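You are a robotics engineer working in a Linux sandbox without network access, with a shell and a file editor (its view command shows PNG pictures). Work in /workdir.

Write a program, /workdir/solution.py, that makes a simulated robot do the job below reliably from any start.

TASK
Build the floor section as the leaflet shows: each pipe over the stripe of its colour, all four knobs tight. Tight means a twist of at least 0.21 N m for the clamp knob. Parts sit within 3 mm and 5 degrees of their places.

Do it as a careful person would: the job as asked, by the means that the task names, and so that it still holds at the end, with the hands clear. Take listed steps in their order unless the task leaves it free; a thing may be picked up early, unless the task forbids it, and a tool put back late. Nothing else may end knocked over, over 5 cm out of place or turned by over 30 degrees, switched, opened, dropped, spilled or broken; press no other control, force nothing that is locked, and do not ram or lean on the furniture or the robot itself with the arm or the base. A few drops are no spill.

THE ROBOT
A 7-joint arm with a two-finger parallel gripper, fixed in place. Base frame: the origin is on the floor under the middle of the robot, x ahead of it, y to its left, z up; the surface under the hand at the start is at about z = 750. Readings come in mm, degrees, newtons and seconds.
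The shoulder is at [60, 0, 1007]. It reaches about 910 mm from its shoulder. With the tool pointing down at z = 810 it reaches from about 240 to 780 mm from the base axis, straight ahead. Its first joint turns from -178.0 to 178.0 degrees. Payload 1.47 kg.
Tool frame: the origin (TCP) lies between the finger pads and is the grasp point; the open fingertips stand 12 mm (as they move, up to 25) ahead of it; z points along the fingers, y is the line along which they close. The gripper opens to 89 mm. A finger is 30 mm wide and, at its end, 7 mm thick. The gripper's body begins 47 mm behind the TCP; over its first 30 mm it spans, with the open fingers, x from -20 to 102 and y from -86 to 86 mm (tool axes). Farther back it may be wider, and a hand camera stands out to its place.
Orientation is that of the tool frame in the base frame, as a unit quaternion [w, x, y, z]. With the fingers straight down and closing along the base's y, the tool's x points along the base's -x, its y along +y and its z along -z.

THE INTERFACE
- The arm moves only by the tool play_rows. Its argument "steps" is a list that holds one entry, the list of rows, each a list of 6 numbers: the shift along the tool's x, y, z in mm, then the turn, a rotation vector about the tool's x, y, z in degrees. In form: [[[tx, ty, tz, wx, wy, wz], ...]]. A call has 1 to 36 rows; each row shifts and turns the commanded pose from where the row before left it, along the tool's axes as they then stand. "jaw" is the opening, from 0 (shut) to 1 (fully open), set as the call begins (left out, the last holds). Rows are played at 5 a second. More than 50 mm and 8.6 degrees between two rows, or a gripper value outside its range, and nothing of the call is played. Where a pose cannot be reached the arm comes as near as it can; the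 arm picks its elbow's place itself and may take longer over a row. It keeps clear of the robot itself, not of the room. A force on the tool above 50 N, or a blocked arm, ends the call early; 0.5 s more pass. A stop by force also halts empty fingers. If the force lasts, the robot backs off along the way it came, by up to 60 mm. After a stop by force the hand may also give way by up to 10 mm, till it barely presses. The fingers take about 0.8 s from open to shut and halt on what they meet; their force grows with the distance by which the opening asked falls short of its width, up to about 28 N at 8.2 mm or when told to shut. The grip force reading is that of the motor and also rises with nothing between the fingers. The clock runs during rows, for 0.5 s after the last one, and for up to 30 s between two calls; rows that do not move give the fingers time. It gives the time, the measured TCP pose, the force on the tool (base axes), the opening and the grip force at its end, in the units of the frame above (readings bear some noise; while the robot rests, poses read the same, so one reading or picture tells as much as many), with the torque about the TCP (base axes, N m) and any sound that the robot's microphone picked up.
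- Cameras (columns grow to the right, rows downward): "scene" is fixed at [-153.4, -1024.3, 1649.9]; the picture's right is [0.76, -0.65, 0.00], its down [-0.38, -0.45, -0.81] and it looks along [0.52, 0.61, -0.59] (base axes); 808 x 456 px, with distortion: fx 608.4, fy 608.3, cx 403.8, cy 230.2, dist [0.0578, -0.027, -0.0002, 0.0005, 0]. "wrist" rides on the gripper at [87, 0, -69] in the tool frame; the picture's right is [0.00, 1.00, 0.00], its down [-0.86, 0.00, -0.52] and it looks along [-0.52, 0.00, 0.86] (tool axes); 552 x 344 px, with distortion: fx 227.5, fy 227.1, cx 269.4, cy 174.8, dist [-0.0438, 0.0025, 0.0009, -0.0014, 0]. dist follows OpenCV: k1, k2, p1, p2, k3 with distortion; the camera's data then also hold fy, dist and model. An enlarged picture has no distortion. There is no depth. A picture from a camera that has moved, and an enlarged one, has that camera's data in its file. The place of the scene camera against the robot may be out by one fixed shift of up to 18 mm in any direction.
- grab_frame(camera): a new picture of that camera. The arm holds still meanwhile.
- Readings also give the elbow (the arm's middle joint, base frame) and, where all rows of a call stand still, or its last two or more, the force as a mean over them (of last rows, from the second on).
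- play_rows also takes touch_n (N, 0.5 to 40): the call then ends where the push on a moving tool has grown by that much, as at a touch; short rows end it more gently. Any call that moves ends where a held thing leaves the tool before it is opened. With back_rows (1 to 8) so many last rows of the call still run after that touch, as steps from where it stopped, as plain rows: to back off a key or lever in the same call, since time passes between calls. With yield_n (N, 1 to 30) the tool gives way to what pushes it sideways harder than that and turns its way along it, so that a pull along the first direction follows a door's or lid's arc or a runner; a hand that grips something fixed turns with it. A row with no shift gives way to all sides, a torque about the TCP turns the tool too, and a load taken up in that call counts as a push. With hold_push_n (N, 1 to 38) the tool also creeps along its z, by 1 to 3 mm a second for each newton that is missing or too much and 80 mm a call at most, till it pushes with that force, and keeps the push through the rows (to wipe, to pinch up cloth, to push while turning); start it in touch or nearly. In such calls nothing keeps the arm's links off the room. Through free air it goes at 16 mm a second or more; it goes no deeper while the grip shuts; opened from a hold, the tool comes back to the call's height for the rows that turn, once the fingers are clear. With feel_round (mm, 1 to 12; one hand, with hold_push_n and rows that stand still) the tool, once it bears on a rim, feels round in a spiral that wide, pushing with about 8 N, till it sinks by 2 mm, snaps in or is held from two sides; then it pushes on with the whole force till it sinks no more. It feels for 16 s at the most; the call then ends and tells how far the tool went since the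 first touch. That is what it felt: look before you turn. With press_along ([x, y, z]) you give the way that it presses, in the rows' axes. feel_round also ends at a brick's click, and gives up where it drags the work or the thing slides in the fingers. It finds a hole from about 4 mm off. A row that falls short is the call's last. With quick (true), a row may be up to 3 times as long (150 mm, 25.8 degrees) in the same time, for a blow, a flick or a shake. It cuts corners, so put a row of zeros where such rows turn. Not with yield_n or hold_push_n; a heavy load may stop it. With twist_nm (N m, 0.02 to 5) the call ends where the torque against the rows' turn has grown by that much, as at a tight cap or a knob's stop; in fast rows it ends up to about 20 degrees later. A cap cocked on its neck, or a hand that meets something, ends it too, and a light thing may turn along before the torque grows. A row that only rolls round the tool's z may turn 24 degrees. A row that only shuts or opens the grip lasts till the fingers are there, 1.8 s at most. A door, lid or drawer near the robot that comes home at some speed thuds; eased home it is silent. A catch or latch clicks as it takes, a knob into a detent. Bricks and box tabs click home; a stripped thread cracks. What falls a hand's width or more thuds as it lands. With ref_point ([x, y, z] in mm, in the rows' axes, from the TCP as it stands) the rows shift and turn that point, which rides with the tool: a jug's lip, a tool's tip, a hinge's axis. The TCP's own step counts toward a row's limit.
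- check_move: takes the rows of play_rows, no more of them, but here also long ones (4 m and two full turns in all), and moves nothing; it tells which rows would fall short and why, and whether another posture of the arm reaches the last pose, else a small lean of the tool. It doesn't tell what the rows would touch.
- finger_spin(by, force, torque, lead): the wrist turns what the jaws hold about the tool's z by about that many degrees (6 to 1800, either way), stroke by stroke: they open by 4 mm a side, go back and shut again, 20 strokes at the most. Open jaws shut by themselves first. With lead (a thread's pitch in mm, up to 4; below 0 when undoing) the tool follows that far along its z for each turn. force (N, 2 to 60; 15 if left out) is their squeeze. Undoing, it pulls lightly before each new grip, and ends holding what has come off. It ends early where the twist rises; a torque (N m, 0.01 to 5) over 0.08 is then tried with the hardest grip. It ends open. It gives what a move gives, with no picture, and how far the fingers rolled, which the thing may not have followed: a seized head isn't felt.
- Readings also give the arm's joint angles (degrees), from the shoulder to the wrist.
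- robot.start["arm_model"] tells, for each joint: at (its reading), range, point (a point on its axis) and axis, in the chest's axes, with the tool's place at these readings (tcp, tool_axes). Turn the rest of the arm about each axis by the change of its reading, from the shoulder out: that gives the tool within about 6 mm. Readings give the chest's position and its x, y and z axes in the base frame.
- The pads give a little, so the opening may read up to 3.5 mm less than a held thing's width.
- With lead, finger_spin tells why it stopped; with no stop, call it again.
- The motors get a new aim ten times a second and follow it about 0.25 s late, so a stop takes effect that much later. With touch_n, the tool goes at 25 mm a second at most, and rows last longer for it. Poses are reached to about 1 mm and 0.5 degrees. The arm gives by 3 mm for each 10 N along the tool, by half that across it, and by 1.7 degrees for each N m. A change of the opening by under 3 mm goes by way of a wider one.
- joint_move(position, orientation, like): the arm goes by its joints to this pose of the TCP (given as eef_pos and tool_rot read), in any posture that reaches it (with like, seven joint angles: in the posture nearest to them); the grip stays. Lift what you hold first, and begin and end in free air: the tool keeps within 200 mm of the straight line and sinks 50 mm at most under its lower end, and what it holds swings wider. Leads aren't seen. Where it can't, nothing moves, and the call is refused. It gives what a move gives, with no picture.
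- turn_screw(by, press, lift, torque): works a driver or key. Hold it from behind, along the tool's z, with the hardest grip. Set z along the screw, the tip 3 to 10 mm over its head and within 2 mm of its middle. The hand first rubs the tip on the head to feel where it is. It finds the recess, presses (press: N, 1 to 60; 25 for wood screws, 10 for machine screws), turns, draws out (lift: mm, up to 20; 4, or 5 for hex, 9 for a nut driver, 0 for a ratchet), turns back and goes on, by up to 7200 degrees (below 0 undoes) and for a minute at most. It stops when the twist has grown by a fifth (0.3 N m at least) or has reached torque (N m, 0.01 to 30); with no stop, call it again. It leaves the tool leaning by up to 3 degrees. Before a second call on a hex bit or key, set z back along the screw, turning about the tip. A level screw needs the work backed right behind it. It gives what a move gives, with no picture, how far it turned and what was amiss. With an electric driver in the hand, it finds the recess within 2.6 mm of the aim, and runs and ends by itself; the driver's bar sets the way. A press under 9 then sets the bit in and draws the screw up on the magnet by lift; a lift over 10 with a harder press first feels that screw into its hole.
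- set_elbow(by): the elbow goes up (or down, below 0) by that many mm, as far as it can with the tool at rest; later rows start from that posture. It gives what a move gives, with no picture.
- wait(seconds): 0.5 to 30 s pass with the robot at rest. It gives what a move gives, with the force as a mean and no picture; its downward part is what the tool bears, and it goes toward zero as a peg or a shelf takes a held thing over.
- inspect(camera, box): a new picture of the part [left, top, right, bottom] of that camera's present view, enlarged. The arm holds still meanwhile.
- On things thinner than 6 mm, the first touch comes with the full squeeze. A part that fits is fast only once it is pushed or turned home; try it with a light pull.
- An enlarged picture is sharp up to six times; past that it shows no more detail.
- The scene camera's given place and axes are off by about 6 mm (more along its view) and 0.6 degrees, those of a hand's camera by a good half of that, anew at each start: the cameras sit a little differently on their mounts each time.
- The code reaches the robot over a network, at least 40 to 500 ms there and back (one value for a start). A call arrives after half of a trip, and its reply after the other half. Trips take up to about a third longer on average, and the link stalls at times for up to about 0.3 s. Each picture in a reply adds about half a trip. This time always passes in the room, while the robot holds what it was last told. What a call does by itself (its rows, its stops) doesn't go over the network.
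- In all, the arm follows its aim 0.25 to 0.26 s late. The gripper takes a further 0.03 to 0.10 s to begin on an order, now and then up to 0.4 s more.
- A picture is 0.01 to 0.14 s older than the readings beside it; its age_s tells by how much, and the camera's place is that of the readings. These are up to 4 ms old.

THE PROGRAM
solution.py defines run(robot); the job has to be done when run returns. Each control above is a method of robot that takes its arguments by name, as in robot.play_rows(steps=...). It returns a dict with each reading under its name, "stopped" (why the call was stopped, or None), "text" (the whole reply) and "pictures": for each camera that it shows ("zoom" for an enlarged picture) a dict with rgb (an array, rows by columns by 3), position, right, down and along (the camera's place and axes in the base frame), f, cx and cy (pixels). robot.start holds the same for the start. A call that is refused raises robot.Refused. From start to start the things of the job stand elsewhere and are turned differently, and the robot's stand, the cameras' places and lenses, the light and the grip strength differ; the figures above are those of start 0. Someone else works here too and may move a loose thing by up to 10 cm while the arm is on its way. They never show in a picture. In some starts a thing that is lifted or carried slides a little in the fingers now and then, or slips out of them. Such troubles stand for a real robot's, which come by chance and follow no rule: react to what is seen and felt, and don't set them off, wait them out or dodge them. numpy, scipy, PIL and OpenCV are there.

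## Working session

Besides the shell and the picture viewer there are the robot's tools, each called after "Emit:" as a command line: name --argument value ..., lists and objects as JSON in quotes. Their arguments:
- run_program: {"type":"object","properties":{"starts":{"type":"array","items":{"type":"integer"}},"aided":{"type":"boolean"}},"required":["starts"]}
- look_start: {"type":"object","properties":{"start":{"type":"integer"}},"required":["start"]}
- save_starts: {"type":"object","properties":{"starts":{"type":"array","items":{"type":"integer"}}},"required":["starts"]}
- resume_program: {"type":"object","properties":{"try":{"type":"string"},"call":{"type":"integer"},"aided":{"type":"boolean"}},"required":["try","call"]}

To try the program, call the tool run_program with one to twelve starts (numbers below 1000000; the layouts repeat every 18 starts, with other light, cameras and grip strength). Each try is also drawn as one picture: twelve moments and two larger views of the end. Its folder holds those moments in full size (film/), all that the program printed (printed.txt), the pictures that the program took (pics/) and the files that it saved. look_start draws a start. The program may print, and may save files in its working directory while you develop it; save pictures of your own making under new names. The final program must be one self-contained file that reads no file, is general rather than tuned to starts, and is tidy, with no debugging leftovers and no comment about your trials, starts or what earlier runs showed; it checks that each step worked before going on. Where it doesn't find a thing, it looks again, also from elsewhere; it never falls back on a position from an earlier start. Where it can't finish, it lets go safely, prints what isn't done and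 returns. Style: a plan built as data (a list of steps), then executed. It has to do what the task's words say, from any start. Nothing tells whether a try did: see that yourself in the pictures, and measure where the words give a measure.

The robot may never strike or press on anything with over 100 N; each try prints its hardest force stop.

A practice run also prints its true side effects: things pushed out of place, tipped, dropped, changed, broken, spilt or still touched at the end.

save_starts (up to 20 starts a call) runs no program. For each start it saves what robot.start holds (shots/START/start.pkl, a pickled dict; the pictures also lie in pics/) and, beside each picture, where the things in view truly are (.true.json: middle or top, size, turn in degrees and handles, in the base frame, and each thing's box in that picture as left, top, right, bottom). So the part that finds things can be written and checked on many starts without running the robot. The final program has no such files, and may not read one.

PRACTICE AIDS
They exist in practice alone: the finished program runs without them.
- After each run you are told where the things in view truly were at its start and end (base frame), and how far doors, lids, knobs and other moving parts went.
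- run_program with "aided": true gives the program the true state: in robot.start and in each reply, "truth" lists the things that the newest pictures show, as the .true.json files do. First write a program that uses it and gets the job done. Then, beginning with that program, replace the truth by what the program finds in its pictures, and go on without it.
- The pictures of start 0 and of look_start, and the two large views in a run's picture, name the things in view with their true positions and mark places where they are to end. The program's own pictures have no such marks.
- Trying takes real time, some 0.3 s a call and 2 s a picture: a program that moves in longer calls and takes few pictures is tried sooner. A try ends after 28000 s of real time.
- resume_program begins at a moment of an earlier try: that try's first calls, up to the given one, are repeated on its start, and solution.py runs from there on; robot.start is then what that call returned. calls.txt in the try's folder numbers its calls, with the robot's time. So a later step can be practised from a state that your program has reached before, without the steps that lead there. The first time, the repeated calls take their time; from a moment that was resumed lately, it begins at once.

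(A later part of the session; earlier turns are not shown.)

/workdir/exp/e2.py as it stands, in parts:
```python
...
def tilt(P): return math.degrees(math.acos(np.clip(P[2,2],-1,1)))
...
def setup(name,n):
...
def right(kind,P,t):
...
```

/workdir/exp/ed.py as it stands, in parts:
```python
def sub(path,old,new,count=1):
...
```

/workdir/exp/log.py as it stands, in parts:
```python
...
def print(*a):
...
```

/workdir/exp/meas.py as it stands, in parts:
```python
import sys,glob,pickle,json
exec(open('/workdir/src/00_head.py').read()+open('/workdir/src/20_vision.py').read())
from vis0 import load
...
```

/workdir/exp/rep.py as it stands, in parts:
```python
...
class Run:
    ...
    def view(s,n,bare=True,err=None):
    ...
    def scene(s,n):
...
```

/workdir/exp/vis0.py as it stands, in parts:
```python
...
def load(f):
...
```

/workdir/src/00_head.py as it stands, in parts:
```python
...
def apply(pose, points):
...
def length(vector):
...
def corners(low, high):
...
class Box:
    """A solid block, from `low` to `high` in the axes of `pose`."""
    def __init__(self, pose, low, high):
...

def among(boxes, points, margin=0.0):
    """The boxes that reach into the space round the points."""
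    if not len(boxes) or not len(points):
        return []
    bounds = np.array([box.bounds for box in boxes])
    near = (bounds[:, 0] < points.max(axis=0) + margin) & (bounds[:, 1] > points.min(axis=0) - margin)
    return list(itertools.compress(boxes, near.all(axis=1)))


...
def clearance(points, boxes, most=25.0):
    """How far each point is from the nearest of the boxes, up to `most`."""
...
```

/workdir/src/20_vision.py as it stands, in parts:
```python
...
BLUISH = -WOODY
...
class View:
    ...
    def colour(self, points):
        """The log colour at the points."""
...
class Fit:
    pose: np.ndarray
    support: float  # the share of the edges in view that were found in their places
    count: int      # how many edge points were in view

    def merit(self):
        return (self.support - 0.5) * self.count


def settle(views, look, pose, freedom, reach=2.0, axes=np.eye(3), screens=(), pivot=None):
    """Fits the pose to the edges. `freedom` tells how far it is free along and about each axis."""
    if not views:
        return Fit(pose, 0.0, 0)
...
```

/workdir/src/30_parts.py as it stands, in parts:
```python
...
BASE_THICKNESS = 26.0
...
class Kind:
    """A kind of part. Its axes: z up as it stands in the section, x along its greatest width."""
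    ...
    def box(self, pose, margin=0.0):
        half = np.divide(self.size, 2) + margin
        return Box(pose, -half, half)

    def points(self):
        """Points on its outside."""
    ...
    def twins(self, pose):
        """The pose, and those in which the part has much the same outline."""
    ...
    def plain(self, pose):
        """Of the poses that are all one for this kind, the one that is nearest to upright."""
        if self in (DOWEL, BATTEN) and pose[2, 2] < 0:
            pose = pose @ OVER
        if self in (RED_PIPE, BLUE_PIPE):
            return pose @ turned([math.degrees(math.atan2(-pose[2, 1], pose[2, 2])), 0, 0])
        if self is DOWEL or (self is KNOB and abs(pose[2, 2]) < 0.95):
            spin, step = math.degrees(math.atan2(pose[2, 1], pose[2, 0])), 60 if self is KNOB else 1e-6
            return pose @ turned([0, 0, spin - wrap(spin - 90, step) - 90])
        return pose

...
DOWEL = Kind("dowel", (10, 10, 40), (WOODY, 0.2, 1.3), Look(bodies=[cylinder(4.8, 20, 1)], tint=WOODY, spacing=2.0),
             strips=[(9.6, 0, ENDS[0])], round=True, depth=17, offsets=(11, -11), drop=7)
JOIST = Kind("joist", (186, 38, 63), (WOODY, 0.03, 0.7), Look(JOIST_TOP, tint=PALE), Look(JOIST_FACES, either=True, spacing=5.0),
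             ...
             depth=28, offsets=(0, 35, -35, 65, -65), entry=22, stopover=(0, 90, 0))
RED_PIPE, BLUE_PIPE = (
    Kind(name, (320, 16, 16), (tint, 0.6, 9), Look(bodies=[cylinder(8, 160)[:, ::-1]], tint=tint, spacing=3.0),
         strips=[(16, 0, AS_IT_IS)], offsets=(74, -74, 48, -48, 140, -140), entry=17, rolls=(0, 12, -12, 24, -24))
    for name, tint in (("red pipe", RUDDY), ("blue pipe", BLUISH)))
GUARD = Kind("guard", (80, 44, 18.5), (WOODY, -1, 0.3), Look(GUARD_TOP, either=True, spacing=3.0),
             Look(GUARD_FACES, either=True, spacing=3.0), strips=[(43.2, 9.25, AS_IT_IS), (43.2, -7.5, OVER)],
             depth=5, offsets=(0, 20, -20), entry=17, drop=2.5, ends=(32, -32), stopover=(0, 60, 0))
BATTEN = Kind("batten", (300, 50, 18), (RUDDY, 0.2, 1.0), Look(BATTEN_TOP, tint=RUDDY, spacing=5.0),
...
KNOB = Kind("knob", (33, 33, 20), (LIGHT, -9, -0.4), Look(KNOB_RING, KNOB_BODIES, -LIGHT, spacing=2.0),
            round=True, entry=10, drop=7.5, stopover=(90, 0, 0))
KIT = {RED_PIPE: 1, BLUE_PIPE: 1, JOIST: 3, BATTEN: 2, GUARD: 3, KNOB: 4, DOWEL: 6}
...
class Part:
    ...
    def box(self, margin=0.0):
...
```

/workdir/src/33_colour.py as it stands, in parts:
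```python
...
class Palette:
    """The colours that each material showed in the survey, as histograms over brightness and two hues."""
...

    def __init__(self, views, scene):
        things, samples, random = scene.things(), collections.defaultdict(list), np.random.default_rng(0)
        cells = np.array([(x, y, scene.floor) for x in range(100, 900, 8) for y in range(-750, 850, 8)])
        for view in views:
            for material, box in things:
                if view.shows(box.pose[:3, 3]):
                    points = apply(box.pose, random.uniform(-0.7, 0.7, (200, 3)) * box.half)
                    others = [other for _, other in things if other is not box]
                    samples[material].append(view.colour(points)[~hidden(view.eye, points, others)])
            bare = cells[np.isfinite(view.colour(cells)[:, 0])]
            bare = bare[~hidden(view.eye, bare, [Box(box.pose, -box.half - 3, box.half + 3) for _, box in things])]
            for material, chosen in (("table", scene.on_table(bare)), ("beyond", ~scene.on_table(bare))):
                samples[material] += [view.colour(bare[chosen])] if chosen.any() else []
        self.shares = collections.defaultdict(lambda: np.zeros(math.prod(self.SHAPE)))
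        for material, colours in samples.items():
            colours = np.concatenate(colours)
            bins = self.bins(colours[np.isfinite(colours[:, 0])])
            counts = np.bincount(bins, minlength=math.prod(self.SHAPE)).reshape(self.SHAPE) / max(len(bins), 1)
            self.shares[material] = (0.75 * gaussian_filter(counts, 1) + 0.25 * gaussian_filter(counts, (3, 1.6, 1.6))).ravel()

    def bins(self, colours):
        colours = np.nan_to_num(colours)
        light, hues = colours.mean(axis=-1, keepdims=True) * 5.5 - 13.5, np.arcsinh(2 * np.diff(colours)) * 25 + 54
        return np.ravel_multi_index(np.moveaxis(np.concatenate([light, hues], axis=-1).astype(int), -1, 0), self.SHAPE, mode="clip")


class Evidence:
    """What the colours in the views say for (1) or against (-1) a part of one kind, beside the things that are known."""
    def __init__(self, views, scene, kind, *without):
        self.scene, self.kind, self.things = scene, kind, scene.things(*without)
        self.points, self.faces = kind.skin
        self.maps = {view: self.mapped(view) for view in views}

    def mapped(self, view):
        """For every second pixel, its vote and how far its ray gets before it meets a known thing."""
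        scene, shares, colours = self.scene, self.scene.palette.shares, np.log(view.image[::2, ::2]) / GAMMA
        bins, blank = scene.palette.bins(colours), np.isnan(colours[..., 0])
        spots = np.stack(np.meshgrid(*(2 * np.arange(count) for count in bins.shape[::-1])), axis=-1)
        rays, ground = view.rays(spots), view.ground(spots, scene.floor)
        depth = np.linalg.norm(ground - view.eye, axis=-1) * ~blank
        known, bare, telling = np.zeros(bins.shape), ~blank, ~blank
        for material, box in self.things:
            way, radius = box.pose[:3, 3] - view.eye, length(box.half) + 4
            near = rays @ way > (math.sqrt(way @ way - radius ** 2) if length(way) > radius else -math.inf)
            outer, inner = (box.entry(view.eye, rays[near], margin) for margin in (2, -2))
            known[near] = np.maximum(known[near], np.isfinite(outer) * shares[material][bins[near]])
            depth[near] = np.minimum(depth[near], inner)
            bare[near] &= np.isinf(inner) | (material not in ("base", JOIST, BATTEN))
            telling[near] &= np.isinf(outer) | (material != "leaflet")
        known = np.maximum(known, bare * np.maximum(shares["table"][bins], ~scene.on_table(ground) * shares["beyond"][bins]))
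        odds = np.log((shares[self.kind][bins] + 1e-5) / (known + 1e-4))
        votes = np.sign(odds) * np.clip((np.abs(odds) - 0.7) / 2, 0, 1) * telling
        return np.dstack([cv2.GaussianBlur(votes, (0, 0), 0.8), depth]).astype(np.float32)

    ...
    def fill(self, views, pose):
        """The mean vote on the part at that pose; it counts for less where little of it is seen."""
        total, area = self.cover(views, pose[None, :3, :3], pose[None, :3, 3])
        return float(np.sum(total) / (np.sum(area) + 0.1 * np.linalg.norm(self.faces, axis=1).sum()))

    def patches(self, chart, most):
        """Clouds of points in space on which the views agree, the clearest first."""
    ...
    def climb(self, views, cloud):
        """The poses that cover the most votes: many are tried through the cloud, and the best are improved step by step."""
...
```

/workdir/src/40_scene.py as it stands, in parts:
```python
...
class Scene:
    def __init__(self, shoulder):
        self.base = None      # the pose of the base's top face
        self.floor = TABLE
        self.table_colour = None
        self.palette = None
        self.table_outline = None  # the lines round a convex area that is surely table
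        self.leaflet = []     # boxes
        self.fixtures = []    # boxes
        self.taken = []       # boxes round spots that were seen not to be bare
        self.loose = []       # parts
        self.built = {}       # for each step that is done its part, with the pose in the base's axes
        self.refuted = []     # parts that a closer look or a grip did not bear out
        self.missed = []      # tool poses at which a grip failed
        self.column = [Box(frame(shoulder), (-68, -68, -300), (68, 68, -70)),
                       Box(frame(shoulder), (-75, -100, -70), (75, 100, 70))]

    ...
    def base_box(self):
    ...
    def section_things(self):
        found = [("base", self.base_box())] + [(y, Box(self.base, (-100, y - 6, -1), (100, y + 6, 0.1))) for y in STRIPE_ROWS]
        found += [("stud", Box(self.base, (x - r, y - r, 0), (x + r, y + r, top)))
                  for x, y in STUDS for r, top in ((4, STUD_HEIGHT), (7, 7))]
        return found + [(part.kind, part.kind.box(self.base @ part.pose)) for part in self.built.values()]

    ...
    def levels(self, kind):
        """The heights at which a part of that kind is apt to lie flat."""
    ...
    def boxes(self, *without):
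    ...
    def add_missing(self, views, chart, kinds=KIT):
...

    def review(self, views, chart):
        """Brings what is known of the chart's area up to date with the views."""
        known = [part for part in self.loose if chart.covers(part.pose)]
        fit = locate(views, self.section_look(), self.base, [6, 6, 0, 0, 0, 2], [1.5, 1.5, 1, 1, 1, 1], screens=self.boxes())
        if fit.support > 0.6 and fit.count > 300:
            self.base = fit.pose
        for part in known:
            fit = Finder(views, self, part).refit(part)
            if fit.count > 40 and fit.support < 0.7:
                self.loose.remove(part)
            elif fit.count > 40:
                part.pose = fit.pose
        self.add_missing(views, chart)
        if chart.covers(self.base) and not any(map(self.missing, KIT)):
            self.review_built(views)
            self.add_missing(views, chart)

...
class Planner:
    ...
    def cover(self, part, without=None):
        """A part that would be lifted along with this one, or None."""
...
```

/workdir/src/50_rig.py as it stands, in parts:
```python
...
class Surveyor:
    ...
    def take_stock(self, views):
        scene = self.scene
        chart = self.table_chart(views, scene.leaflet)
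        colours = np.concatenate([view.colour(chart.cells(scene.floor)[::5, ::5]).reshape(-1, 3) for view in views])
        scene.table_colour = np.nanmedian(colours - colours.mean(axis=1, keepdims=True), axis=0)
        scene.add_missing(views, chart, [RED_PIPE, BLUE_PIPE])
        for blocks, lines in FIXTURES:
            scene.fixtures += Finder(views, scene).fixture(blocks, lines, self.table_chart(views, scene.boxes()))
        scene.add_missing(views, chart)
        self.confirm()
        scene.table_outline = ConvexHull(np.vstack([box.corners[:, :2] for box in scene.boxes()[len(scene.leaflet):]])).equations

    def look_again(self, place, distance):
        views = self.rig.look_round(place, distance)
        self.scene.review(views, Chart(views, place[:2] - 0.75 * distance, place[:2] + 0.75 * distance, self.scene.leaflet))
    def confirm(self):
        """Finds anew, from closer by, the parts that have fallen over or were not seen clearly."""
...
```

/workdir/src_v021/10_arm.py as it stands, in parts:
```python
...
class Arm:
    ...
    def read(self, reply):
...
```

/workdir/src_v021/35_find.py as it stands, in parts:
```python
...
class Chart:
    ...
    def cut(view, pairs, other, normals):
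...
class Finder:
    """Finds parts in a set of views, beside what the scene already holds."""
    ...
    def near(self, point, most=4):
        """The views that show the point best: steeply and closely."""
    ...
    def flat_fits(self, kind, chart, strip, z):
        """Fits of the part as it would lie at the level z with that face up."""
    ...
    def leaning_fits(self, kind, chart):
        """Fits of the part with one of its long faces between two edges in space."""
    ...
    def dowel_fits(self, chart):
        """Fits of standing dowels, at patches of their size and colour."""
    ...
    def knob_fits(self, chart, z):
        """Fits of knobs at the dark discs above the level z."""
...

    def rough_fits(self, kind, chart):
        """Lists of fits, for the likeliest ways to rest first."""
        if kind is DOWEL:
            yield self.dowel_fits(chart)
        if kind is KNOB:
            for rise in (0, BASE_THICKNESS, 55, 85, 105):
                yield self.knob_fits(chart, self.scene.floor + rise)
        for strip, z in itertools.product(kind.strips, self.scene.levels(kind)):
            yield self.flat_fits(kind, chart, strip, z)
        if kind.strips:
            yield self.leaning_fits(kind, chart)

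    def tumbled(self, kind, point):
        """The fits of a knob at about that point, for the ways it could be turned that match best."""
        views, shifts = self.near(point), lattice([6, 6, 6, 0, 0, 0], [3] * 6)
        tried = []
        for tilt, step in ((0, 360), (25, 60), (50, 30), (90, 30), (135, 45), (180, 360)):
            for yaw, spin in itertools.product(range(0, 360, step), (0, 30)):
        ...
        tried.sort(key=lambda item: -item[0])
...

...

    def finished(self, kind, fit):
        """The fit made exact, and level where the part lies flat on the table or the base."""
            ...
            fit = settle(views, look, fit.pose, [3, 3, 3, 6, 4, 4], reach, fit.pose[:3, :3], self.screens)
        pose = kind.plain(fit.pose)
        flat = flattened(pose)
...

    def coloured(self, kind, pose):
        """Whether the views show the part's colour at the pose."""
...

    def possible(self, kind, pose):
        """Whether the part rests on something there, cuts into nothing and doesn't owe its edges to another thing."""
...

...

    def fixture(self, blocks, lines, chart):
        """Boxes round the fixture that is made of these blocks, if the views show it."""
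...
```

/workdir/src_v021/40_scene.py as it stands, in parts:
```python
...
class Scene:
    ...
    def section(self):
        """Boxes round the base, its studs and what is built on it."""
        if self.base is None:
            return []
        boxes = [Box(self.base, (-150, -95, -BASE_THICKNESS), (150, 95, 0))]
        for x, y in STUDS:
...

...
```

```bash
cd /workdir && cat exp/log.py exp/drop.py exp/nospin.py exp/d1.py exp/build.sh exp/keep.sh exp/ed.py; cat exp/e2.py exp/e3.py exp/mkset.py
```

```text
# ---- development logging
import re, time as _time, pickle as _pickle
np.set_printoptions(suppress=True,linewidth=200,precision=1)
_STD=('clock','eef_pos','tool_rot','force','moment','opening','grasp_force','joint angles','elbow','chest position','chest axes',"joints allow a turn about the tool's z of",'mean force')
class _Spy:
    def __init__(s,robot): s.r=robot; s.start=robot.start; s.Refused=robot.Refused; s.n=0; s.pic=0; s.clock=0; s.truth=None; s.f=open('log.txt','w'); s.b=None; s.state={}
    def __getattr__(s,name):
        def call(**k):
            s.n+=1
            try: r=getattr(s.r,name)(**k)
            except s.Refused as e:
                s.say(f'REFUSED {name} {e}'); raise
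            s.clock=r.get('clock',s.clock)
            if name=='inspect':
                s.pic+=1; s.truth=r.get('truth'); b=s.b; sc=b.scene
                P=lambda ps:[(p.kind.name,p.pose.copy()) for p in ps]
                s.state[s.n]=dict(eef=b.arm.pose[:3,3].copy(),op=b.arm.opening,mount=b.rig.mount,err=b.rig.mount_error,base=None if sc.base is None else sc.base.copy(),floor=sc.floor,colour=sc.table_colour,
                    leaflet=[(x.pose,x.half) for x in sc.leaflet],loose=P(sc.loose),built=P(sc.built.values()),fixtures=[(x.pose,x.half) for x in sc.fixtures],taken=[(x.pose,x.half) for x in sc.taken],missed=list(sc.missed),outline=sc.table_outline,held=P([b.rig.held] if b.rig.held else []),truth=s.truth)
                _pickle.dump(s.state,open('state.pkl','wb'))
            else:
                extra=[l.replace("the force on the tool changed by as much as was asked; the commanded pose now lies on the row's line, as far along as the tool got",'TOUCH') for l in r['text'].split('\n') if l.split(':')[0] not in _STD and 'stops so far' not in l and not l.startswith('truth')]
                o={a:b for a,b in k.items() if a not in('steps','position','orientation','like')}
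                s.f.write(f"   #{s.n} t{s.clock:.0f} {name} {len(k['steps'][0]) if 'steps' in k else ''} {o} {r['eef_pos']} F{r['force']} op{r['opening']} g{r['grasp_force']} {str(extra or '')[:400]}\n"); s.f.flush()
            return r
        return call
    def say(s,t): s.f.write(f'#{s.n} t{s.clock:.0f} {t}\n'); s.f.flush()
_spy=None
def _tw(T): return np.r_[T[:3,3],turn_of(T[:3,:3])]
def _wrap(cls,name,fmt,always=False):
    old=getattr(cls,name)
    def new(self,*a,**k):
        before=_spy.b and _spy.b.rig.held; r=None; ok=False
        if always: self.debug=None
        try:
            r=old(self,*a,**k); ok=True
            return r
        finally:
            if ok or (always and self.debug):
                _spy.before=before
                try: _spy.say(f'{name} '+fmt(self,r,*a,**k))
                except Exception as e: _spy.say(f'{name} logfail {e!r}')
    setattr(cls,name,new)
_print=print
def print(*a):
    import sys,traceback
    e=sys.exc_info()[1]
    if e is not None and not isinstance(e,(Trouble,_spy.Refused)): _spy.say('CRASH '+traceback.format_exc()); a=('CRASH',str(e)[:60])
    _spy.say('PRINT '+' '.join(map(str,a)))
    if not str(a[0]).endswith(': done'): _print(f'#{_spy.n} t{_spy.clock:.0f}',*a)
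def _parts(ps): return ' | '.join(f'{p.kind.name} {p.pose[:3,3]} y{yaw_of(p.pose):.0f} t{math.degrees(math.acos(np.clip(p.pose[2,2],-1,1))):.0f} {p.fit.support if hasattr(p,"fit") else -1:.2f}'+_true(p.kind,p.pose) for p in ps)
_rev=Scene.review
def _review(s,views,chart):
    before=list(s.loose); built=set(s.built); t=_time.process_time(); _rev(s,views,chart)
    _spy.say(f'review {len(views)} views at {np.add(chart.low,chart.high)/2} r{(chart.high[0]-chart.low[0])/2:.0f} {_time.process_time()-t:.0f}s GONE {[(p.kind.name,p.pose[:3,3].round().tolist()) for p in before if p not in s.loose]} UNBUILT {[x.name for x in built-set(s.built)]} NEW {_parts([p for p in s.loose if p not in before])} MISSING {[k.name for k in KIT if s.missing(k)]}')
Scene.review=_review
def _true(kind,P):
    T=[t for t in _spy.truth or [] if t['name'].endswith(kind.name)]
    if not T: return ''
    t=min(T,key=lambda t:length(P[:3,3]-t['centre'])); return f" TRUE-est {t['centre']-P[:3,3]} tilt {t['tilt']}"
def _hold(s,r,*a):
    still,slid,moved=s.debug; H=_spy.before.pose; T=s.arm.pose
    f=lambda F:f'{F.support:.2f} {(inverse(T)@F.pose)[:3,3]-H[:3,3]} r{turn_of((inverse(T)@F.pose)[:3,:3]@H[:3,:3].T)[1]:.1f}'
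    return f'{_spy.before.kind.name} still {f(still)} slid {f(slid)} {"MOVED" if moved else ""}'+_true(_spy.before.kind,T@H)
_wrap(Surveyor,'take_stock',lambda s,r,v:f'fixtures {len(s.scene.fixtures)} '+re.sub(' TRUE[^|]*',' ',_parts(s.scene.loose)))
_wrap(Builder,'aim_at',lambda s,r,m:f'{m.part.kind.name} sup {s.debug.support:.2f} n {s.debug.count}',True)
_wrap(Scene,'seat_fit',lambda s,r,st,v,*a:f'{st.name} views {len(v)} sup {r.support:.2f} n {r.count} d {_tw(inverse(s.base@st.seat)@r.pose)[[0,1,5]]}')
_sd=Builder.set_down
def _s2(s,spot): _spy.say(f'set_down at {_tw(spot)} tool {s.arm.chain.polar(spot@inverse(s.rig.held.pose))}'); _sd(s,spot)
Builder.set_down=_s2
_wrap(Surveyor,'calibrate_camera',lambda s,r,o:f'{s.rig.mount_error.round(2).tolist()} base {_tw(s.scene.base)}')
_wrap(Surveyor,'track_base',lambda s,r,*a,**k:f'{r} {np.r_[s.scene.base[:2,3],yaw_of(s.scene.base)].round(2).tolist()}')
_wrap(Builder,'take',lambda s,r,m:f'{m.part.kind.name} at {_tw(m.part.pose)} cost {m.cost:.1f} held {_tw(s.rig.held.pose)}'+_true(m.part.kind,m.part.pose))
_wrap(Builder,'check_hold',_hold,True)
_wrap(Arm,'home_in',lambda s,r,g:f'{_tw(inverse(g)@s.pose).round(2).tolist()} aim {_tw(inverse(g)@s.aim)}')
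_peck=Builder.peck
def _p(s,g,k):
    if k is DOWEL: _spy.say(f'mark {s.debug[0].support:.2f} n {s.debug[0].count} {(s.debug[0].pose-s.debug[1])[:2,3]}')
    return _peck(s,g,k)
Builder.peck=_p
Builder.note=lambda s,t:_spy.say(t)
_init=Builder.__init__
def _i(s,r): _init(s,r); _spy.b=s; s.failures=(Exception,)
Builder.__init__=_i
_run=run
def run(robot):
    global _spy
    _spy=_Spy(robot); t=_time.process_time()
    _run(_spy)
    _print('calls',_spy.n,'pics',_spy.pic,'clock',_spy.clock,'cpu',round(_time.process_time()-t))

# ---- practice harness: lets go of a part at a random row of its carry
import random as _random
_drop={'plan':{},'left':None,'rng':None}
_play=Arm.play
def _dplay(s,poses,opening=None,**o):
    b=_spy.b
    if b and b.rig.held and _drop['left'] is not None and not o and opening is None:
        if _drop['left']<len(poses):
            k=_drop['left']; _drop['left']=None; r=_drop['rng']
            if k>0 and not _play(s,poses[:k]): return False
            here=s.aim; low=apply(here,b.planner.load)[:,2].min()-b.scene.floor
            amount=min(1,low/80)*(3 if max(b.rig.held.kind.size)>100 else 12)
            _play(s,between(here,here@frame(rotation=turn([r.uniform(-12,12)*min(1,low/80),r.uniform(-amount,amount),0])),9))
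            _play(s,[s.aim]*4,min(89,s.opening+r.choice([3.2,5,12])))
            _play(s,between(s.aim,shifted(here,UP*25),12)+[shifted(here,UP*25)]*2,0)
            s.lately=shifted(here,[r.gauss(0,35),r.gauss(0,35),0])
            _spy.say(f'DROPPED {b.rig.held.kind.name} from {(here@b.rig.held.pose)[:3,3]}')
            s.stopped='harness: the held thing left the tool'
            return False
        _drop['left']-=len(poses)
    return _play(s,poses,opening,**o)
Arm.play=_dplay
_take=Builder.take
def _dtake(s,move):
    if _drop['rng'] is None: _drop['rng']=_random.Random(str(s.rig.robot.start['eef_pos'])+str(s.rig.focal)+_SEED)
    _drop['left']=None; r=_drop['rng']; step=_drop.get('step')
    if step and step.name not in _drop['plan'] and move.part.kind is step.kind:
        _drop['plan'][step.name]=1
        if r.random()<_CHANCE(step):
            try: n=len(s.planner.route(s.planner.raised(move.grip.on(move.part.pose)),s.planner.raised(move.target@move.grip.pose)))
            except Trouble: n=6
            _drop['left']=r.randint(4,7+n)
    _take(s,move)
Builder.take=_dtake
_fit=Builder.fit
def _dfit(s,step):
    _drop['step']=step
    try: return _fit(s,step)
    finally: _drop['left']=None
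Builder.fit=_dfit
_exec=Builder.execute
def _dexec(s,plan):
    for _ in range(_SKIP+1):
        _exec(s,plan)
        if not s.undone(plan): break
        print('SKIPPED',s.undone(plan)[0].name); s.passed.add(s.undone(plan)[0])
Builder.execute=_dexec

_plan=leaflet_plan
def leaflet_plan(): return [s for s in _plan() if s.action!='tighten']
Builder.screw_down=lambda s:(s.let_go(),True)[1]

_SEED='b'; _SKIP=1; ATTEMPTS=7
_CHANCE=lambda step: {DOWEL:0.2,JOIST:0.25,GUARD:0.3,BATTEN:0.25,KNOB:0.25}.get(step.kind,0.25)
_pr=print
def print(*a):
    _pr(*a) if 'SKIPPED' in str(a[0]) or __import__('sys').exc_info()[0] not in (None,Trouble) or 'Not done' in str(a[0]) else _spy.say('PRINT '+' '.join(map(str,a)))
cd /workdir; cat src/*.py "$@" > solution.py; python3 -m py_compile solution.py
# keeps the pictures of a run where a restart does not remove them
cd /workdir; for d in runs/$1_*; do mkdir -p data/$(basename $d); cp -l $d/pics/*zoom* data/$(basename $d)/ 2>/dev/null || cp $d/pics/*zoom* data/$(basename $d)/; done
def sub(path,old,new,count=1):
    path='/workdir/'+path; s=open(path).read(); assert old in s,(path,old); open(path,'w').write(s.replace(old,new,count))
def cut(path,a,b,new):
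    path='/workdir/'+path; s=open(path).read(); i=s.index(a); j=s.index(b,i) if b else len(s); open(path,'w').write(s[:i]+new+s[j:])
exec(open('/workdir/exp/rv.py').read().split("if __name__=='__main__':\n    ims")[0])
import os
@functools.cache
def pal(name):
    f=f'/workdir/data/pal_{name}.pkl'
    if os.path.exists(f):
        P=Palette.__new__(Palette); P.shares=collections.defaultdict(lambda:np.zeros(math.prod(P.SHAPE)),{K.get(k,k):v for k,v in pickle.load(open(f,'rb')).items()}); return P
    R=Run(name); n0=R.calls('take_stock')[0][0]; sc=R.scene(min(k for k in R.st if k>n0))
    P=Palette([R.view(k,err=R.st[n0]['err']) for k in sorted(R.st) if k<=n0],sc); pickle.dump({getattr(k,'name',k):v.astype(np.float32) for k,v in P.shares.items()},open(f,'wb')); return P
def tilt(P): return math.degrees(math.acos(np.clip(P[2,2],-1,1)))
_setup=setup
def setup(name,n):
    out=_setup(name,n); out[1].palette=pal(name); return out
def right(kind,P,t):
    if not t: return False
    d=length(P[:3,3]-t[0]); dt=abs(tilt(P)-t[1])
    if kind in (DOWEL,BATTEN): dt=min(dt,abs(180-tilt(P)-t[1]))
    return d<(5 if kind is not DOWEL else 4) and (dt<14 or 'pipe' in kind.name)
exec(open('/workdir/exp/e2.py').read())
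S=pickle.load(open('/workdir/data/set.pkl','rb')); part=int(sys.argv[1]); out=[]
for name,n,k,t in S[part::2]:
    kind=K[k]; R,sc,views,chart=setup(name,n); t0=time.time()
    if sc.missing(JOIST) and kind is not JOIST and 0: continue
    F=Finder(views,sc); ev=Evidence(views,sc,kind); rows=[]
    for cloud in ev.patches(chart,3):
        near=F.near(cloud.mean(axis=0),5); poses=ev.climb(near,cloud); kept=[]
        for p in poses:
            if not any(length(p[:3,3]-q[:3,3])<3 and np.abs((p[:3,:3]*q[:3,:3]).sum(axis=0))[np.argmax(kind.size) if kind is not KNOB else 2]>.98 for q in kept): kept.append(p)
        for p in kept[:3]:
            for q in kind.twins(p):
                f=F.finished(kind,Fit(q,0,0)); rows.append(('B',f.pose,f.support,f.count,ev.fill(near,f.pose),F.possible(kind,f.pose),right(kind,f.pose,t)))
    t1=time.time()
    for p in Finder(views,sc).find(kind,chart,1): rows.append(('A',p.pose,p.fit.support,p.fit.count,ev.fill(F.near(p.pose[:3,3],5),p.pose),True,right(kind,p.pose,t)))
    out.append((name,n,k,t,rows,t1-t0,time.time()-t1))
pickle.dump(out,open(f'/workdir/data/res{part}.pkl','wb'))
# builds the set of searches for a lost part: python3 exp/mkset.py 021 022 ... > data/set.pkl
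exec(open('/workdir/exp/rv.py').read().split("if __name__=='__main__':\n    ims")[0])
out=[]
for d in sorted(sum([glob.glob(f'/workdir/runs/{a}_*') for a in sys.argv[1:]],[])):
    name=d.split('/')[-1]; R=Run(name); ks=sorted(R.st); seen=[]
    takes=[0]+[n for n,_ in R.calls('take') ]+[10**6]
    for n,r in R.calls('review'):
        m=re.match(r'(\d+) views at \[(.*?)\] r(\d+)',r); nv=int(m[1]); c=vec(m[2]); rad=float(m[3])
        if nv>5 or n not in R.st or n<takes[1]: continue
        sc=R.scene(n); a=max(t for t in takes if t<=n); b=min(t for t in takes if t>n)
        T={}
        for k in sorted((k for k in ks if a+8<k<b-3),key=lambda k:-abs(k-n)):
            for t in R.st[k]['truth'] or []: T[t['name']+str(np.round(np.array(t['centre'])/8))]=t
        known=sc.loose+[Part(p.kind,sc.base@p.pose) for p in sc.built.values()]
        for kind in KIT:
            if sc.missing(kind)<=0: continue
            ts=[t for t in T.values() if t['name'].endswith(kind.name) and not any(p.kind is kind and length(p.pose[:3,3]-t['centre'])<9 for p in known)]
            ts=[t for t in ts if (np.abs(np.array(t['centre'][:2])-c)<rad).all()]
            t=ts[-1] if ts else None
            key=(kind.name,t and tuple(np.round(np.array(t['centre'])/8)),rad>200, bool(t) and length(np.array(t['centre'][:2])-c)<60)
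            if seen.count(key)>=(1 if t else 2): continue
            seen.append(key); out.append((name,n,kind.name,t and (t['centre'],t['tilt'],t['yaw'])))
pickle.dump(out,open('/workdir/data/set.pkl','wb'))
import collections; print(len(out),collections.Counter((k,bool(t)) for _,_,k,t in out))
```

```bash
cd /workdir && cat exp/rep.py exp/rv.py exp/e4.py exp/pl.py exp/sm.py exp/f3.py exp/cr.py; ls runs | tail -30; ls data | head -80; df -h . | tail -1
```

```text
import sys,glob,pickle,json,re,types
sys.path.insert(0,'/workdir/exp')
from vis0 import load
exec(''.join(open(f).read() for f in sorted(glob.glob(__import__("os").environ.get("SRC","/workdir/src")+"/*.py"))))
np.set_printoptions(suppress=True,linewidth=200,precision=1)
K={k.name:k for k in KIT}; PLAN=leaflet_plan()
def vec(s): return np.array([float(x) for x in re.findall(r'-?\d+\.?\d*(?:e-?\d+)?',s)])
def tw(v): return frame(v[:3],turn(v[3:]))
def wt(T): return np.r_[T[:3,3],turn_of(T[:3,:3])]
class Run:
    def __init__(s,name):
        s.dir='/workdir/runs/'+name; s.st=pickle.load(open(s.dir+'/state.pkl','rb'))
        s.F=dict(zip(sorted(s.st),sorted(glob.glob(s.dir+'/pics/*zoom.png') or glob.glob('/workdir/data/'+name+'/*zoom.png'),key=lambda f:int(f.split('/')[-1].split('_')[0])))); s.log=open(s.dir+'/log.txt').read()
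    def calls(s,what): return [(int(n),r) for n,r in re.findall(r'^#(\d+) t\d+ '+what+' (.*)',s.log,re.M)]
    def held(s,n):
        h=s.st[n]['held']; return Part(K[h[0][0]],h[0][1]) if h else None
    def view(s,n,bare=True,err=None):
        S=s.st[n]; p=load(s.F[n]); tool=frame(S['eef'],camera_axes(p)@S['mount'][:3,:3].T)
        v=View(dict(p,position=apply(tool,CAMERA)),S['err'] if err is None else err); v.tool=tool; v.rgb=p['rgb']; v.op=S['op']
        if bare:
            for low,high in finger_blocks(S['op']): v.blank(apply(tool,corners(np.subtract(low,1.5),np.add(high,1.5))))
            if s.held(n): v.blank(apply(tool,s.held(n).box(3).corners))
        return v
    def scene(s,n):
        S=s.st[n]; sc=Scene(np.array([60.,0,1007])); sc.base,sc.floor,sc.table_colour=S['base'],S['floor'],S['colour']
        sc.leaflet=[Box(p,-h,h) for p,h in S['leaflet']]
        sc.loose=[Part(K[k],p) for k,p in S['loose'] if k in K]; sc.built={st:Part(K[k],p) for k,p in S['built'] for st in [min((x for x in PLAN if x.kind is K[k] and x.action=='fit'),key=lambda x:apart(x.seat,p))]}
        sc.fixtures=[Box(p,-h,h) for p,h in S.get('fixtures',[])]; sc.missed=S.get('missed',[]); sc.taken=[Box(p,-h,h) for p,h in S.get('taken',[])]
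        first=next((s.st[k] for k in sorted(s.st) if s.st[k]['loose']),None)
        if first: sc.table_outline=ConvexHull(np.vstack([K[k].box(p).corners[:,:2] for k,p in first['loose'] if k in K])).equations
        if S.get('outline') is not None: sc.table_outline=S['outline']
        return sc
    def truth(s,n,name=''): return [t for t in s.st[n]['truth'] or [] if name in t['name']]
def draw(v,look,pose,col,img=None,screens=()):
    img=v.rgb.copy() if img is None else img
    pts=look.visible(v,pose,screens)[0]
    for u in v.project(apply(pose,pts)): cv2.circle(img,tuple(np.round(u*16).astype(int)),14,col,-1,cv2.LINE_AA,4)
    return img
def sheet(ims,cols=3,scale=.85,out='/workdir/pics/m.png'):
    ims=[cv2.resize(cv2.copyMakeBorder(i[:347,:552],0,max(0,347-i.shape[0]),0,max(0,552-i.shape[1]),0),None,fx=scale,fy=scale,interpolation=cv2.INTER_AREA) for i in ims]
    while len(ims)%cols: ims.append(0*ims[0])
    cv2.imwrite(out,np.vstack([np.hstack(ims[i:i+cols]) for i in range(0,len(ims),cols)])[...,::-1])
if __name__=='__main__':
    R=Run(sys.argv[1]); ims=[]
    for n in sys.argv[4:]:
        im=R.view(int(n)).rgb.copy(); cv2.putText(im,n,(4,18),0,.6,(255,0,0),2); ims.append(im)
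    sheet(ims,int(sys.argv[2]),float(sys.argv[3]))
# replays a review: RUN call [n views]
exec(open('/workdir/exp/rep.py').read().split("if __name__")[0])
import time
def desc(p): return f'{p.kind.name} {p.pose[:3,3]} y{yaw_of(p.pose):.0f} t{math.degrees(math.acos(np.clip(p.pose[2,2],-1,1))):.0f} '+(f'{p.fit.support:.2f} n{p.fit.count}' if hasattr(p,'fit') else '')
def setup(name,n):
    R=Run(name); m=re.search(rf'^#{n} t\d+ review (\d+) views at \[(.*?)\] r(\d+)',R.log,re.M)
    ns=[k for k in sorted(R.st) if k<=n][-(int(m[1]) if m else 5):]; sc=R.scene(ns[-1]); views=[R.view(k) for k in ns]
    c,r=(vec(m[2]),float(m[3])) if m else (np.mean([v.ground(v.centre,765)[:2] for v in views],axis=0),170)
    return R,sc,views,Chart(views,c-r,c+r,sc.leaflet)
def paint(views,sc,before=()):
    ims=[]
    for v in views:
        im=v.rgb.copy()
        for p in sc.loose: draw(v,p.look(),p.pose,(0,255,255) if p in before else (0,255,0),im)
        ims.append(im)
    return ims
if __name__=='__main__':
    ims=[]
    for n in sys.argv[2:]:
        R,sc,views,chart=setup(sys.argv[1],int(n)); before=list(sc.loose); print('missing',[k.name for k in KIT if sc.missing(k)]); t=time.time()
        sc.review(views,chart); print(f'{time.time()-t:.0f}s gone',[desc(p) for p in before if p not in sc.loose],'new',[desc(p) for p in sc.loose if p not in before],'missing',[k.name for k in KIT if sc.missing(k)])
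        ims+=paint(views,sc,before)[:6]; ims+=[0*ims[0]]*(-len(ims)%3)
    sheet(ims,3,.95)
exec(open('/workdir/exp/e2.py').read())
res=sum([pickle.load(open(f'/workdir/data/res{i}.pkl','rb')) for i in (0,1)],[]); res.sort(key=lambda r:(r[2],r[0],r[1]))
sc=lambda r:r[2]+0.5*r[4]
f=lambda r:'-' if r is None else f'{r[0]}{r[2]:.2f}/{r[4]:.2f}'+('' if r[5] else '!')
line=''
for name,n,k,t,rows,t1,t2 in res:
    if 'pipe' in k and name[-2:] in('22','27','25','35') and n>480: continue
    good=max([r for r in rows if r[6]],key=sc,default=None); bad=max([r for r in rows if not r[6] and r[5] and r[3]>20],key=sc,default=None); A=[r for r in rows if r[0]=='A']
    line+=f"{k[:3]} {name[-2:]}:{n} {'t%d'%t[1] if t else 'none'} +{f(good)} x{f(bad)} A{'ok' if A and A[0][6] else 'BAD' if A else '-'} | "
print(line); print(np.mean([r[5:] for r in res],axis=0))
exec(open('/workdir/exp/rv.py').read().split("if __name__=='__main__':\n    ims")[0])
def planner(name,n):
    R=Run(name); n=max(k for k in R.st if k<=n); sc=R.scene(n)
    start=pickle.load(open('/workdir/shots/%d/start.pkl'%(int(name.split('start')[1])%18),'rb'))
    return R,sc,Planner(Chain(start),sc)
# compact story of a run: python3 exp/sm.py NNN [starts]
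import sys,glob,re
for d in sorted(glob.glob(f'/workdir/runs/{sys.argv[1]}_start*'),key=lambda s:int(s.split('start')[1])):
    if len(sys.argv)>2 and d.split('start')[1] not in sys.argv[2:]: continue
    out=[]; nrev=0; last=None
    for l in open(d+'/log.txt'):
        m=re.match(r'#(\d+) t(\d+) (\w+) (.*)',l)
        if not m: continue
        n,t,w,r=m.groups()
        if w=='review': nrev+=1; continue
        if w=='DROPPED': s='DROP '+re.sub(r'\.\d','',r)
        elif w=='set_down': s='set'
        elif w=='PRINT' and r.endswith(': done'):
            if last is None: continue
            s='OK '+r[4:-6]
        elif w=='PRINT' and 'harness' not in r:
            s=re.sub(r'stopped in row \d+: the held thing left the tool.*','SLIP',r)[:60].replace('the part','part').replace('fit ','')
        else: continue
        if nrev: out.append(f'{nrev}rev'); nrev=0
        if out and out[-1].endswith(s): continue
        out.append(f'#{n} {s}'); last=None if s.startswith('OK') else 1
    print('==',d.split('/')[-1],f't{t}','; '.join(out))
exec(open('/workdir/exp/rep.py').read().split("if __name__")[0])
import time
from multiprocessing import Pool
def job(name):
    R=Run(name); end=R.calls('calibrate_camera')[1][0]; ns=[n for n in sorted(R.st) if n<=end]; nxt=[n for n in sorted(R.st) if n>end][0]
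    sc=R.scene(nxt); old=sc.loose; sc.loose=[]; sc.fixtures=[]; err=R.st[nxt]['err']
    views=[R.view(n,err=err) for n in ns if n!=ns[1]]; out=name[-2:]
    chart=Chart(views,(150,sc.base[1,3]-660),(880,sc.base[1,3]+680),sc.leaflet)
    for kind in KIT:
        if kind is JOIST:
            for fx in FIXTURES:
                F=Finder(views,sc); sc.fixtures+=F.fixture(*fx,Chart(views,chart.low,chart.high,sc.boxes())); out+=f' FX {F.fit.support:.2f} n{F.fit.count} {wt(F.fit.pose)[[0,1,5]]}'
        t0=time.process_time(); sc.add_missing(views,chart,[kind]); parts=sc.of_kind(kind); out+=f'\n  {kind.name} {time.process_time()-t0:.0f}s:'
        for p in parts:
            d=min([length(p.pose[:3,3]-o.pose[:3,3]) for o in old if o.kind is kind]+[99]); tilt=math.degrees(math.acos(np.clip(p.pose[2,2],-1,1)))
            out+=f' {p.fit.support:.2f}'+(f'/t{tilt:.0f}' if tilt>1 else '')+(f'(d{d:.0f} {p.pose[:3,3].round().astype(int)})' if d>1.5 else '')
        miss=[o.pose[:3,3].round().astype(int) for o in old if o.kind is kind and min([length(p.pose[:3,3]-o.pose[:3,3]) for p in parts]+[99])>5]
        if miss: out+=f' MISS {miss}'
    pickle.dump(([(p.kind.name,p.pose) for p in sc.loose],[(b.pose,b.half) for b in sc.fixtures]),open(f'/workdir/exp/sv_{name}.pkl','wb'))
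    return out.replace('\n ',';')
if __name__=='__main__':
    names=[k if '_' in str(k) else f'019_start{k}' for k in sys.argv[1:] or (19,21,22,23,24,26,28,30,34)]
    for r in Pool(2).imap(job,names): print(r)
# crops round a point in the last views: python3 exp/cr.py RUN:call:x,y,z:r[:nviews] ...
exec(open('/workdir/exp/rep.py').read().split("if __name__")[0])
def crop(v,p,r,size=200):
    c=v.project(np.array(p,float)); h=r*v.scale(np.array(p,float)); k=size/(2*h)
    return cv2.warpAffine(v.rgb,np.array([[k,0,size/2-k*c[0]],[0,k,size/2-k*c[1]]]),(size,size),flags=cv2.INTER_CUBIC)
def tile(rows,out='/workdir/pics/m.png'):
    n=max(map(len,rows)); cv2.imwrite(out,np.vstack([np.hstack(r+[0*r[0]]*(n-len(r))) for r in rows])[...,::-1])
if __name__=='__main__':
    rows=[]
    for a in sys.argv[1:]:
        f=a.split(':'); R=Run(f[0].replace('_','_start')); ns=[k for k in sorted(R.st) if k<=int(f[1])][-int((f+[5])[4]):]
        rows.append([crop(R.view(k),vec(f[2]),float(f[3])) for k in ns]); cv2.putText(rows[-1][0],f[0]+':'+f[1],(2,12),0,.4,(255,0,0),1)
    tile(rows)
017_start6
017_start7
017_start8
017_start9
018_start3
019_start18
019_start19
019_start21
019_start22
019_start23
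019_start24
019_start26
019_start27
019_start28
019_start30
019_start31
019_start34
020_start18
021_start18
021_start20
021_start21
021_start22
021_start24
021_start25
021_start27
021_start29
021_start31
021_start32
021_start33
021_start35
018_start3
019_start18
019_start19
019_start21
019_start22
019_start23
019_start24
019_start26
019_start27
019_start28
019_start30
019_start31
019_start34
020_start18
021_start18
021_start20
021_start21
021_start22
021_start24
021_start25
021_start27
021_start29
021_start31
021_start32
021_start33
021_start35
pal_021_start18.pkl
pal_021_start20.pkl
pal_021_start21.pkl
pal_021_start22.pkl
pal_021_start24.pkl
pal_021_start25.pkl
pal_021_start27.pkl
pal_021_start29.pkl
pal_021_start31.pkl
pal_021_start32.pkl
pal_021_start33.pkl
pal_021_start35.pkl
res0.pkl
res1.pkl
set.pkl
/dev/vda        252G  4.3G   77G   6% /
```

```bash
cd /workdir && cp -r src src_v021b && cat > /tmp/e.py <<'EOF'
exec(open('/workdir/exp/ed.py').read())
# --- rods
sub('src/00_head.py','''def among(boxes''','''class Rod(Box):
    """The same, rounded about its x."""

    def distance(self, points):
        local = apply(self.back, points)
        return np.maximum(np.abs(local[..., 0]) - self.half[0], np.linalg.norm(local[..., 1:], axis=-1) - self.half[1])


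def among(boxes''')
sub('src/30_parts.py','''        return Box(pose, -half, half)

    def points''','''        return (Rod if self in PIPES else Box)(pose, -half, half)

    def points''')
sub('src/30_parts.py','RED_PIPE, BLUE_PIPE = (\n    Kind(','RED_PIPE, BLUE_PIPE = PIPES = [\n    Kind(')
sub('src/30_parts.py','("blue pipe", BLUISH)))','("blue pipe", BLUISH))]')
sub('src/30_parts.py','if self in (RED_PIPE, BLUE_PIPE):','if self in PIPES:')
sub('src/30_parts.py','offsets=(11, -11), drop=7)','offsets=(11, -11, 0, 18, -18), drop=7)')
sub('src/30_parts.py','stopover=(0, 60, 0))','stopover=(0, 88, 0))')
sub('src/30_parts.py','entry=10, drop=7.5,','entry=10, drop=9.4,')
# --- fit
sub('src/20_vision.py','''    count: int      # how many edge points were in view

    def merit(self):
        return (self.support - 0.5) * self.count
''','''    count: int      # how many edge points were in view
    fill: float = 0.0  # how far the colours within those edges bear it out, from -1 to 1

    def merit(self):
        return (self.support - 0.5) * self.count

    def score(self):
        return (self.support + self.fill / 2) * self.count / (self.count + 4)
''')
# --- palette
cut('src/33_colour.py','    def __init__(self, views, scene):\n        things, samples','        cells = np.array([(x','''    def __init__(self):
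        self.shares = {}

    def learn(self, views, scene):
        things, samples, random = scene.things(), collections.defaultdict(list), np.random.default_rng(0)
''')
sub('src/33_colour.py','        self.shares = collections.defaultdict(lambda: np.zeros(math.prod(self.SHAPE)))\n','')
sub('src/33_colour.py','''    def bins(self, colours):''','''    def share(self, material, bins):
        return self.shares[material][bins] if material in self.shares else 0.0

    def bins(self, colours):''')
sub('src/33_colour.py','{view: self.mapped(view) for view in views}','{view: self.mapped(view) for view in views if kind in scene.palette.shares}')
sub('src/33_colour.py','scene, shares, colours = self.scene, self.scene.palette.shares,','scene, share, colours = self.scene, self.scene.palette.share,')
sub('src/33_colour.py','shares[material][bins[near]]','share(material, bins[near])')
sub('src/33_colour.py','shares["table"][bins]','share("table", bins)')
sub('src/33_colour.py','shares["beyond"][bins]','share("beyond", bins)')
sub('src/33_colour.py','shares[self.kind][bins]','share(self.kind, bins)')
sub('src/33_colour.py','''        total, area = self.cover(views, pose[None''','''        if not self.maps:
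            return 0.2
        total, area = self.cover(views, pose[None''')
# --- finder
cut('src/35_find.py','    def rough_fits(self','    def tumbled(self','''    def colour_poses(self, kind, chart, evidence, most):
        """Poses that cover the patches of the part's colour."""
        axis, poses = 2 if kind.round else 0, []
        for cloud in evidence.patches(chart, most + 2):
            kept = []
            for pose in evidence.climb(self.near(cloud.mean(axis=0), 5), cloud):
                if not any(length((pose - other)[:3, 3]) < 3 and abs(pose[:3, axis] @ other[:3, axis]) > 0.98 for other in kept):
                    kept.append(pose)
            poses += [twin for pose in kept[:3] for twin in kind.twins(pose)]
        return poses

    def edge_fits(self, kind, chart):
        """Lists of fits, for the likeliest ways to rest first."""
        if kind is DOWEL:
            yield self.dowel_fits(chart)
        if kind is KNOB:
            for rise in (0, BASE_THICKNESS, 55, 85, 105):
                yield self.knob_fits(chart, self.scene.floor + rise)
        for strip, z in itertools.product(kind.strips, self.scene.levels(kind)):
            yield self.flat_fits(kind, chart, strip, z)
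        if kind.strips:
            yield self.leaning_fits(kind, chart)

    def guesses(self, kind, chart, evidence, most):
        """Lists of rough poses: by colour, if the part's is known, and then by edges."""
        if evidence.maps:
            yield self.colour_poses(kind, chart, evidence, most)
        for fits in self.edge_fits(kind, chart):
            fits = [fit for fit in fits if fit.support > 0.35 and self.coloured(kind, fit.pose)]
            yield [fit.pose for fit in sorted(fits, key=Fit.merit, reverse=True)[:8 + 4 * most]]

''')
cut('src/35_find.py','    def finished(self','        pose = kind.plain(fit.pose)','''    def finished(self, kind, pose):
        """The exact fit from a rough pose; it is level where the part lies flat on the table or the base."""
        views, look, fit = self.near(pose[:3, 3]), kind.all_round or kind.look, Fit(pose, 0, 0)
        for reach in (3, 2):
            fit = settle(views, look, fit.pose, [3, 3, 3, 6, 4, 4], reach, fit.pose[:3, :3], self.screens)
''')
cut('src/35_find.py','    def possible(self','    def fixture(self','''    def possible(self, kind, fit):
        """Whether the part rests on something there, cuts into nothing and doesn't owe its edges to another thing."""
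        points, middle = apply(fit.pose, kind.points()), fit.pose[:3, 3]
        height, gap = points[:, 2].min() - self.scene.floor, clearance(points, self.screens).min()
        edges = apply(fit.pose, (kind.all_round or kind.look).edges(self.near(middle)[0], fit.pose)[0])
        borrowed = np.sum(clearance(edges, self.screens) < 0.3) > 0.45 * len(edges) and fit.fill < 0.25
        return height > -5 and gap > -12 and min(height, gap) < 14 and clearance(middle[None], self.screens)[0] > -3 and not borrowed

    def judged(self, fit, evidence):
        fit.fill = evidence.fill(self.near(fit.pose[:3, 3], 5), fit.pose)
        return fit

    def find(self, kind, chart, most):
        """Up to so many parts of that kind on the chart. Sure ones are taken at once, doubtful ones at the end."""
        parts, fits, evidence = [], [], Evidence(self.views, self.scene, kind)

        def accept(least):
            for fit in sorted(fits, key=Fit.score, reverse=True):
                if (len(parts) < most and fit.support > least and fit.score() > 0.68 and fit.fill > 0 and fit.count > 20
                        and self.near(fit.pose[:3, 3]) and self.possible(kind, fit)):
                    parts.append(Part(kind, fit.pose, fit.support > 0.8 and fit.pose[2, 2] > 0.995))
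                    parts[-1].fit = fit
                    self.screens = self.screens + [parts[-1].box(5)]

        for poses in self.guesses(kind, chart, evidence, most):
            for pose in poses:
                fits.append(self.judged(self.finished(kind, pose), evidence))
                fits[-1].support -= 0.1 * sum(other.kind is kind and other.box().distance(fits[-1].pose[:3, 3]) < 0
                                              for other in self.scene.refuted)
            accept(0.88)
            if len(parts) == most:
                break
        accept(0.5)
        self.fits = fits
        return parts

''')
sub('src/40_scene.py','self.palette = None','self.palette = Palette()')
sub('src/40_scene.py','''        found = [("base", self.base_box())]''','''        if self.base is None:
            return []
        found = [("base", self.base_box())]''')
sub('src/50_rig.py','''        scene.add_missing(views, chart)
        self.confirm()
        scene.table_outline = ConvexHull(np.vstack([box.corners[:, :2] for box in scene.boxes()[len(scene.leaflet):]])).equations
''','''        scene.add_missing(views, chart)
        scene.learn(views)
        scene.add_missing(views, chart)
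        self.confirm()
        scene.learn(views)
''')
sub('src/40_scene.py','''    def review(self, views, chart):''','''    def learn(self, views):
        """Takes the table's extent and the colours of all things from what is known to stand on it."""
        self.table_outline = ConvexHull(np.vstack([box.corners[:, :2] for box in self.boxes()[len(self.leaflet):]])).equations
        self.palette.learn(views, self)

    def review(self, views, chart):''')
sub('src/50_rig.py','[RED_PIPE, BLUE_PIPE])','PIPES)')
sub('exp/e2.py',"P=Palette.__new__(Palette); P.shares=collections.defaultdict(lambda:np.zeros(math.prod(P.SHAPE)),{K.get(k,k):v for k,v in pickle.load(open(f,'rb')).items()}); return P","P=Palette(); P.shares={K.get(k,k):v for k,v in pickle.load(open(f,'rb')).items()}; return P")
sub('exp/e2.py',"P=Palette([R.view(k,err=R.st[n0]['err']) for k in sorted(R.st) if k<=n0],sc);","P=Palette(); P.learn([R.view(k,err=R.st[n0]['err']) for k in sorted(R.st) if k<=n0],sc);")
EOF
python3 /tmp/e.py && cat > exp/e3.py <<'EOF'
exec(open('/workdir/exp/e2.py').read())
from multiprocessing import Pool
S=pickle.load(open('/workdir/data/set.pkl','rb'))
S=[s for s in S if not ('pipe' in s[2] and s[0][-2:] in('22','27','25','35') and s[1]>480 and s[0][:3]=='021')]
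if len(sys.argv)>1: S=[s for s in S if any(a in (s[2][:3],f'{s[0][-2:]}:{s[1]}') for a in sys.argv[1:])]
def job(s):
    name,n,k,t=s; kind=K[k]; R,sc,views,chart=setup(name,n); t0=time.time()
    F=Finder(views,sc); ps=F.find(kind,chart,1); F0=Finder(views,sc)
    good=max([f for f in F.fits if right(kind,f.pose,t)],key=Fit.score,default=None)
    f=lambda r:'-' if r is None else f'{r.support:.2f}/{r.fill:.2f}'+('' if F0.possible(kind,r) else '!')
    ok=bool(ps) and right(kind,ps[0].pose,t)
    if ok or (not ps and not t): return None,time.time()-t0
    return f"{k[:3]} {name[-2:]}:{n} {'t%d'%t[1] if t else 'none'} +{f(good)} "+(f"GOT {f(ps[0].fit)} {ps[0].pose[:3,3].round()} t{tilt(ps[0].pose):.0f} d{length(ps[0].pose[:3,3]-t[0]) if t else -1:.0f}" if ps else 'nothing'),time.time()-t0
res=Pool(2).map(job,sorted(S,key=lambda s:(s[2],s[0],s[1])),1)
print('\n'.join(r for r,_ in res if r)); print(len(res),sum(r is None for r,_ in res),np.mean([t for _,t in res]))
EOF
OMP_NUM_THREADS=1 timeout 570 python3 exp/e3.py
```

```text
bat 20:478 none +- GOT 0.96/0.58 [ 469. -167.  776.] t0 d-1
bat 25:486 none +- GOT 0.95/0.81 [ 434. -293.  759.] t0 d-1
dow 18:179 none +- GOT 0.51/0.55 [ 94. 474. 770.] t0 d-1
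dow 21:139 t126 +0.69/0.69 GOT 0.72/0.64 [300. 254. 767.] t40 d3
dow 29:271 t90 +0.90/0.48 GOT 0.94/0.47 [613. 124. 759.] t74 d5
dow 32:237 t0 +- nothing
dow 32:462 t90 +- nothing
dow 32:671 t90 +0.53/0.94! nothing
dow 32:754 t90 +- nothing
dow 33:102 t90 +- nothing
gua 22:686 t0 +0.91/0.81! GOT 0.69/0.74 [428. 190. 848.] t180 d16
gua 22:769 t0 +0.88/0.80! GOT 0.68/0.76 [428. 190. 848.] t179 d16
gua 24:984 t0 +- nothing
gua 24:1335 none +- GOT 0.81/0.82 [ 362. -441.  759.] t180 d-1
gua 27:459 t90 +- nothing
gua 27:469 t90 +- nothing
gua 27:490 t90 +- nothing
joi 31:783 t90 +- nothing
kno 20:571 none +- GOT 1.00/0.62 [432. 338. 760.] t0 d-1
kno 21:229 none +- GOT 0.92/0.64 [203. 232. 760.] t0 d-1
kno 22:588 none +- GOT 1.00/0.75 [324. 330. 760.] t180 d-1
kno 22:598 none +- GOT 1.00/0.76 [324. 330. 760.] t180 d-1
kno 31:867 none +- GOT 1.00/0.70 [402. 190. 760.] t180 d-1
kno 31:877 none +- GOT 0.99/0.69 [402. 190. 760.] t180 d-1
kno 31:1559 none +- GOT 1.00/0.77 [ 461. -326.  760.] t180 d-1
red 22:301 t173 +0.86/0.62! nothing
red 22:311 t173 +0.89/0.67! nothing
red 35:463 t15 +0.94/0.30! nothing
129 101 4.788726714230323
```

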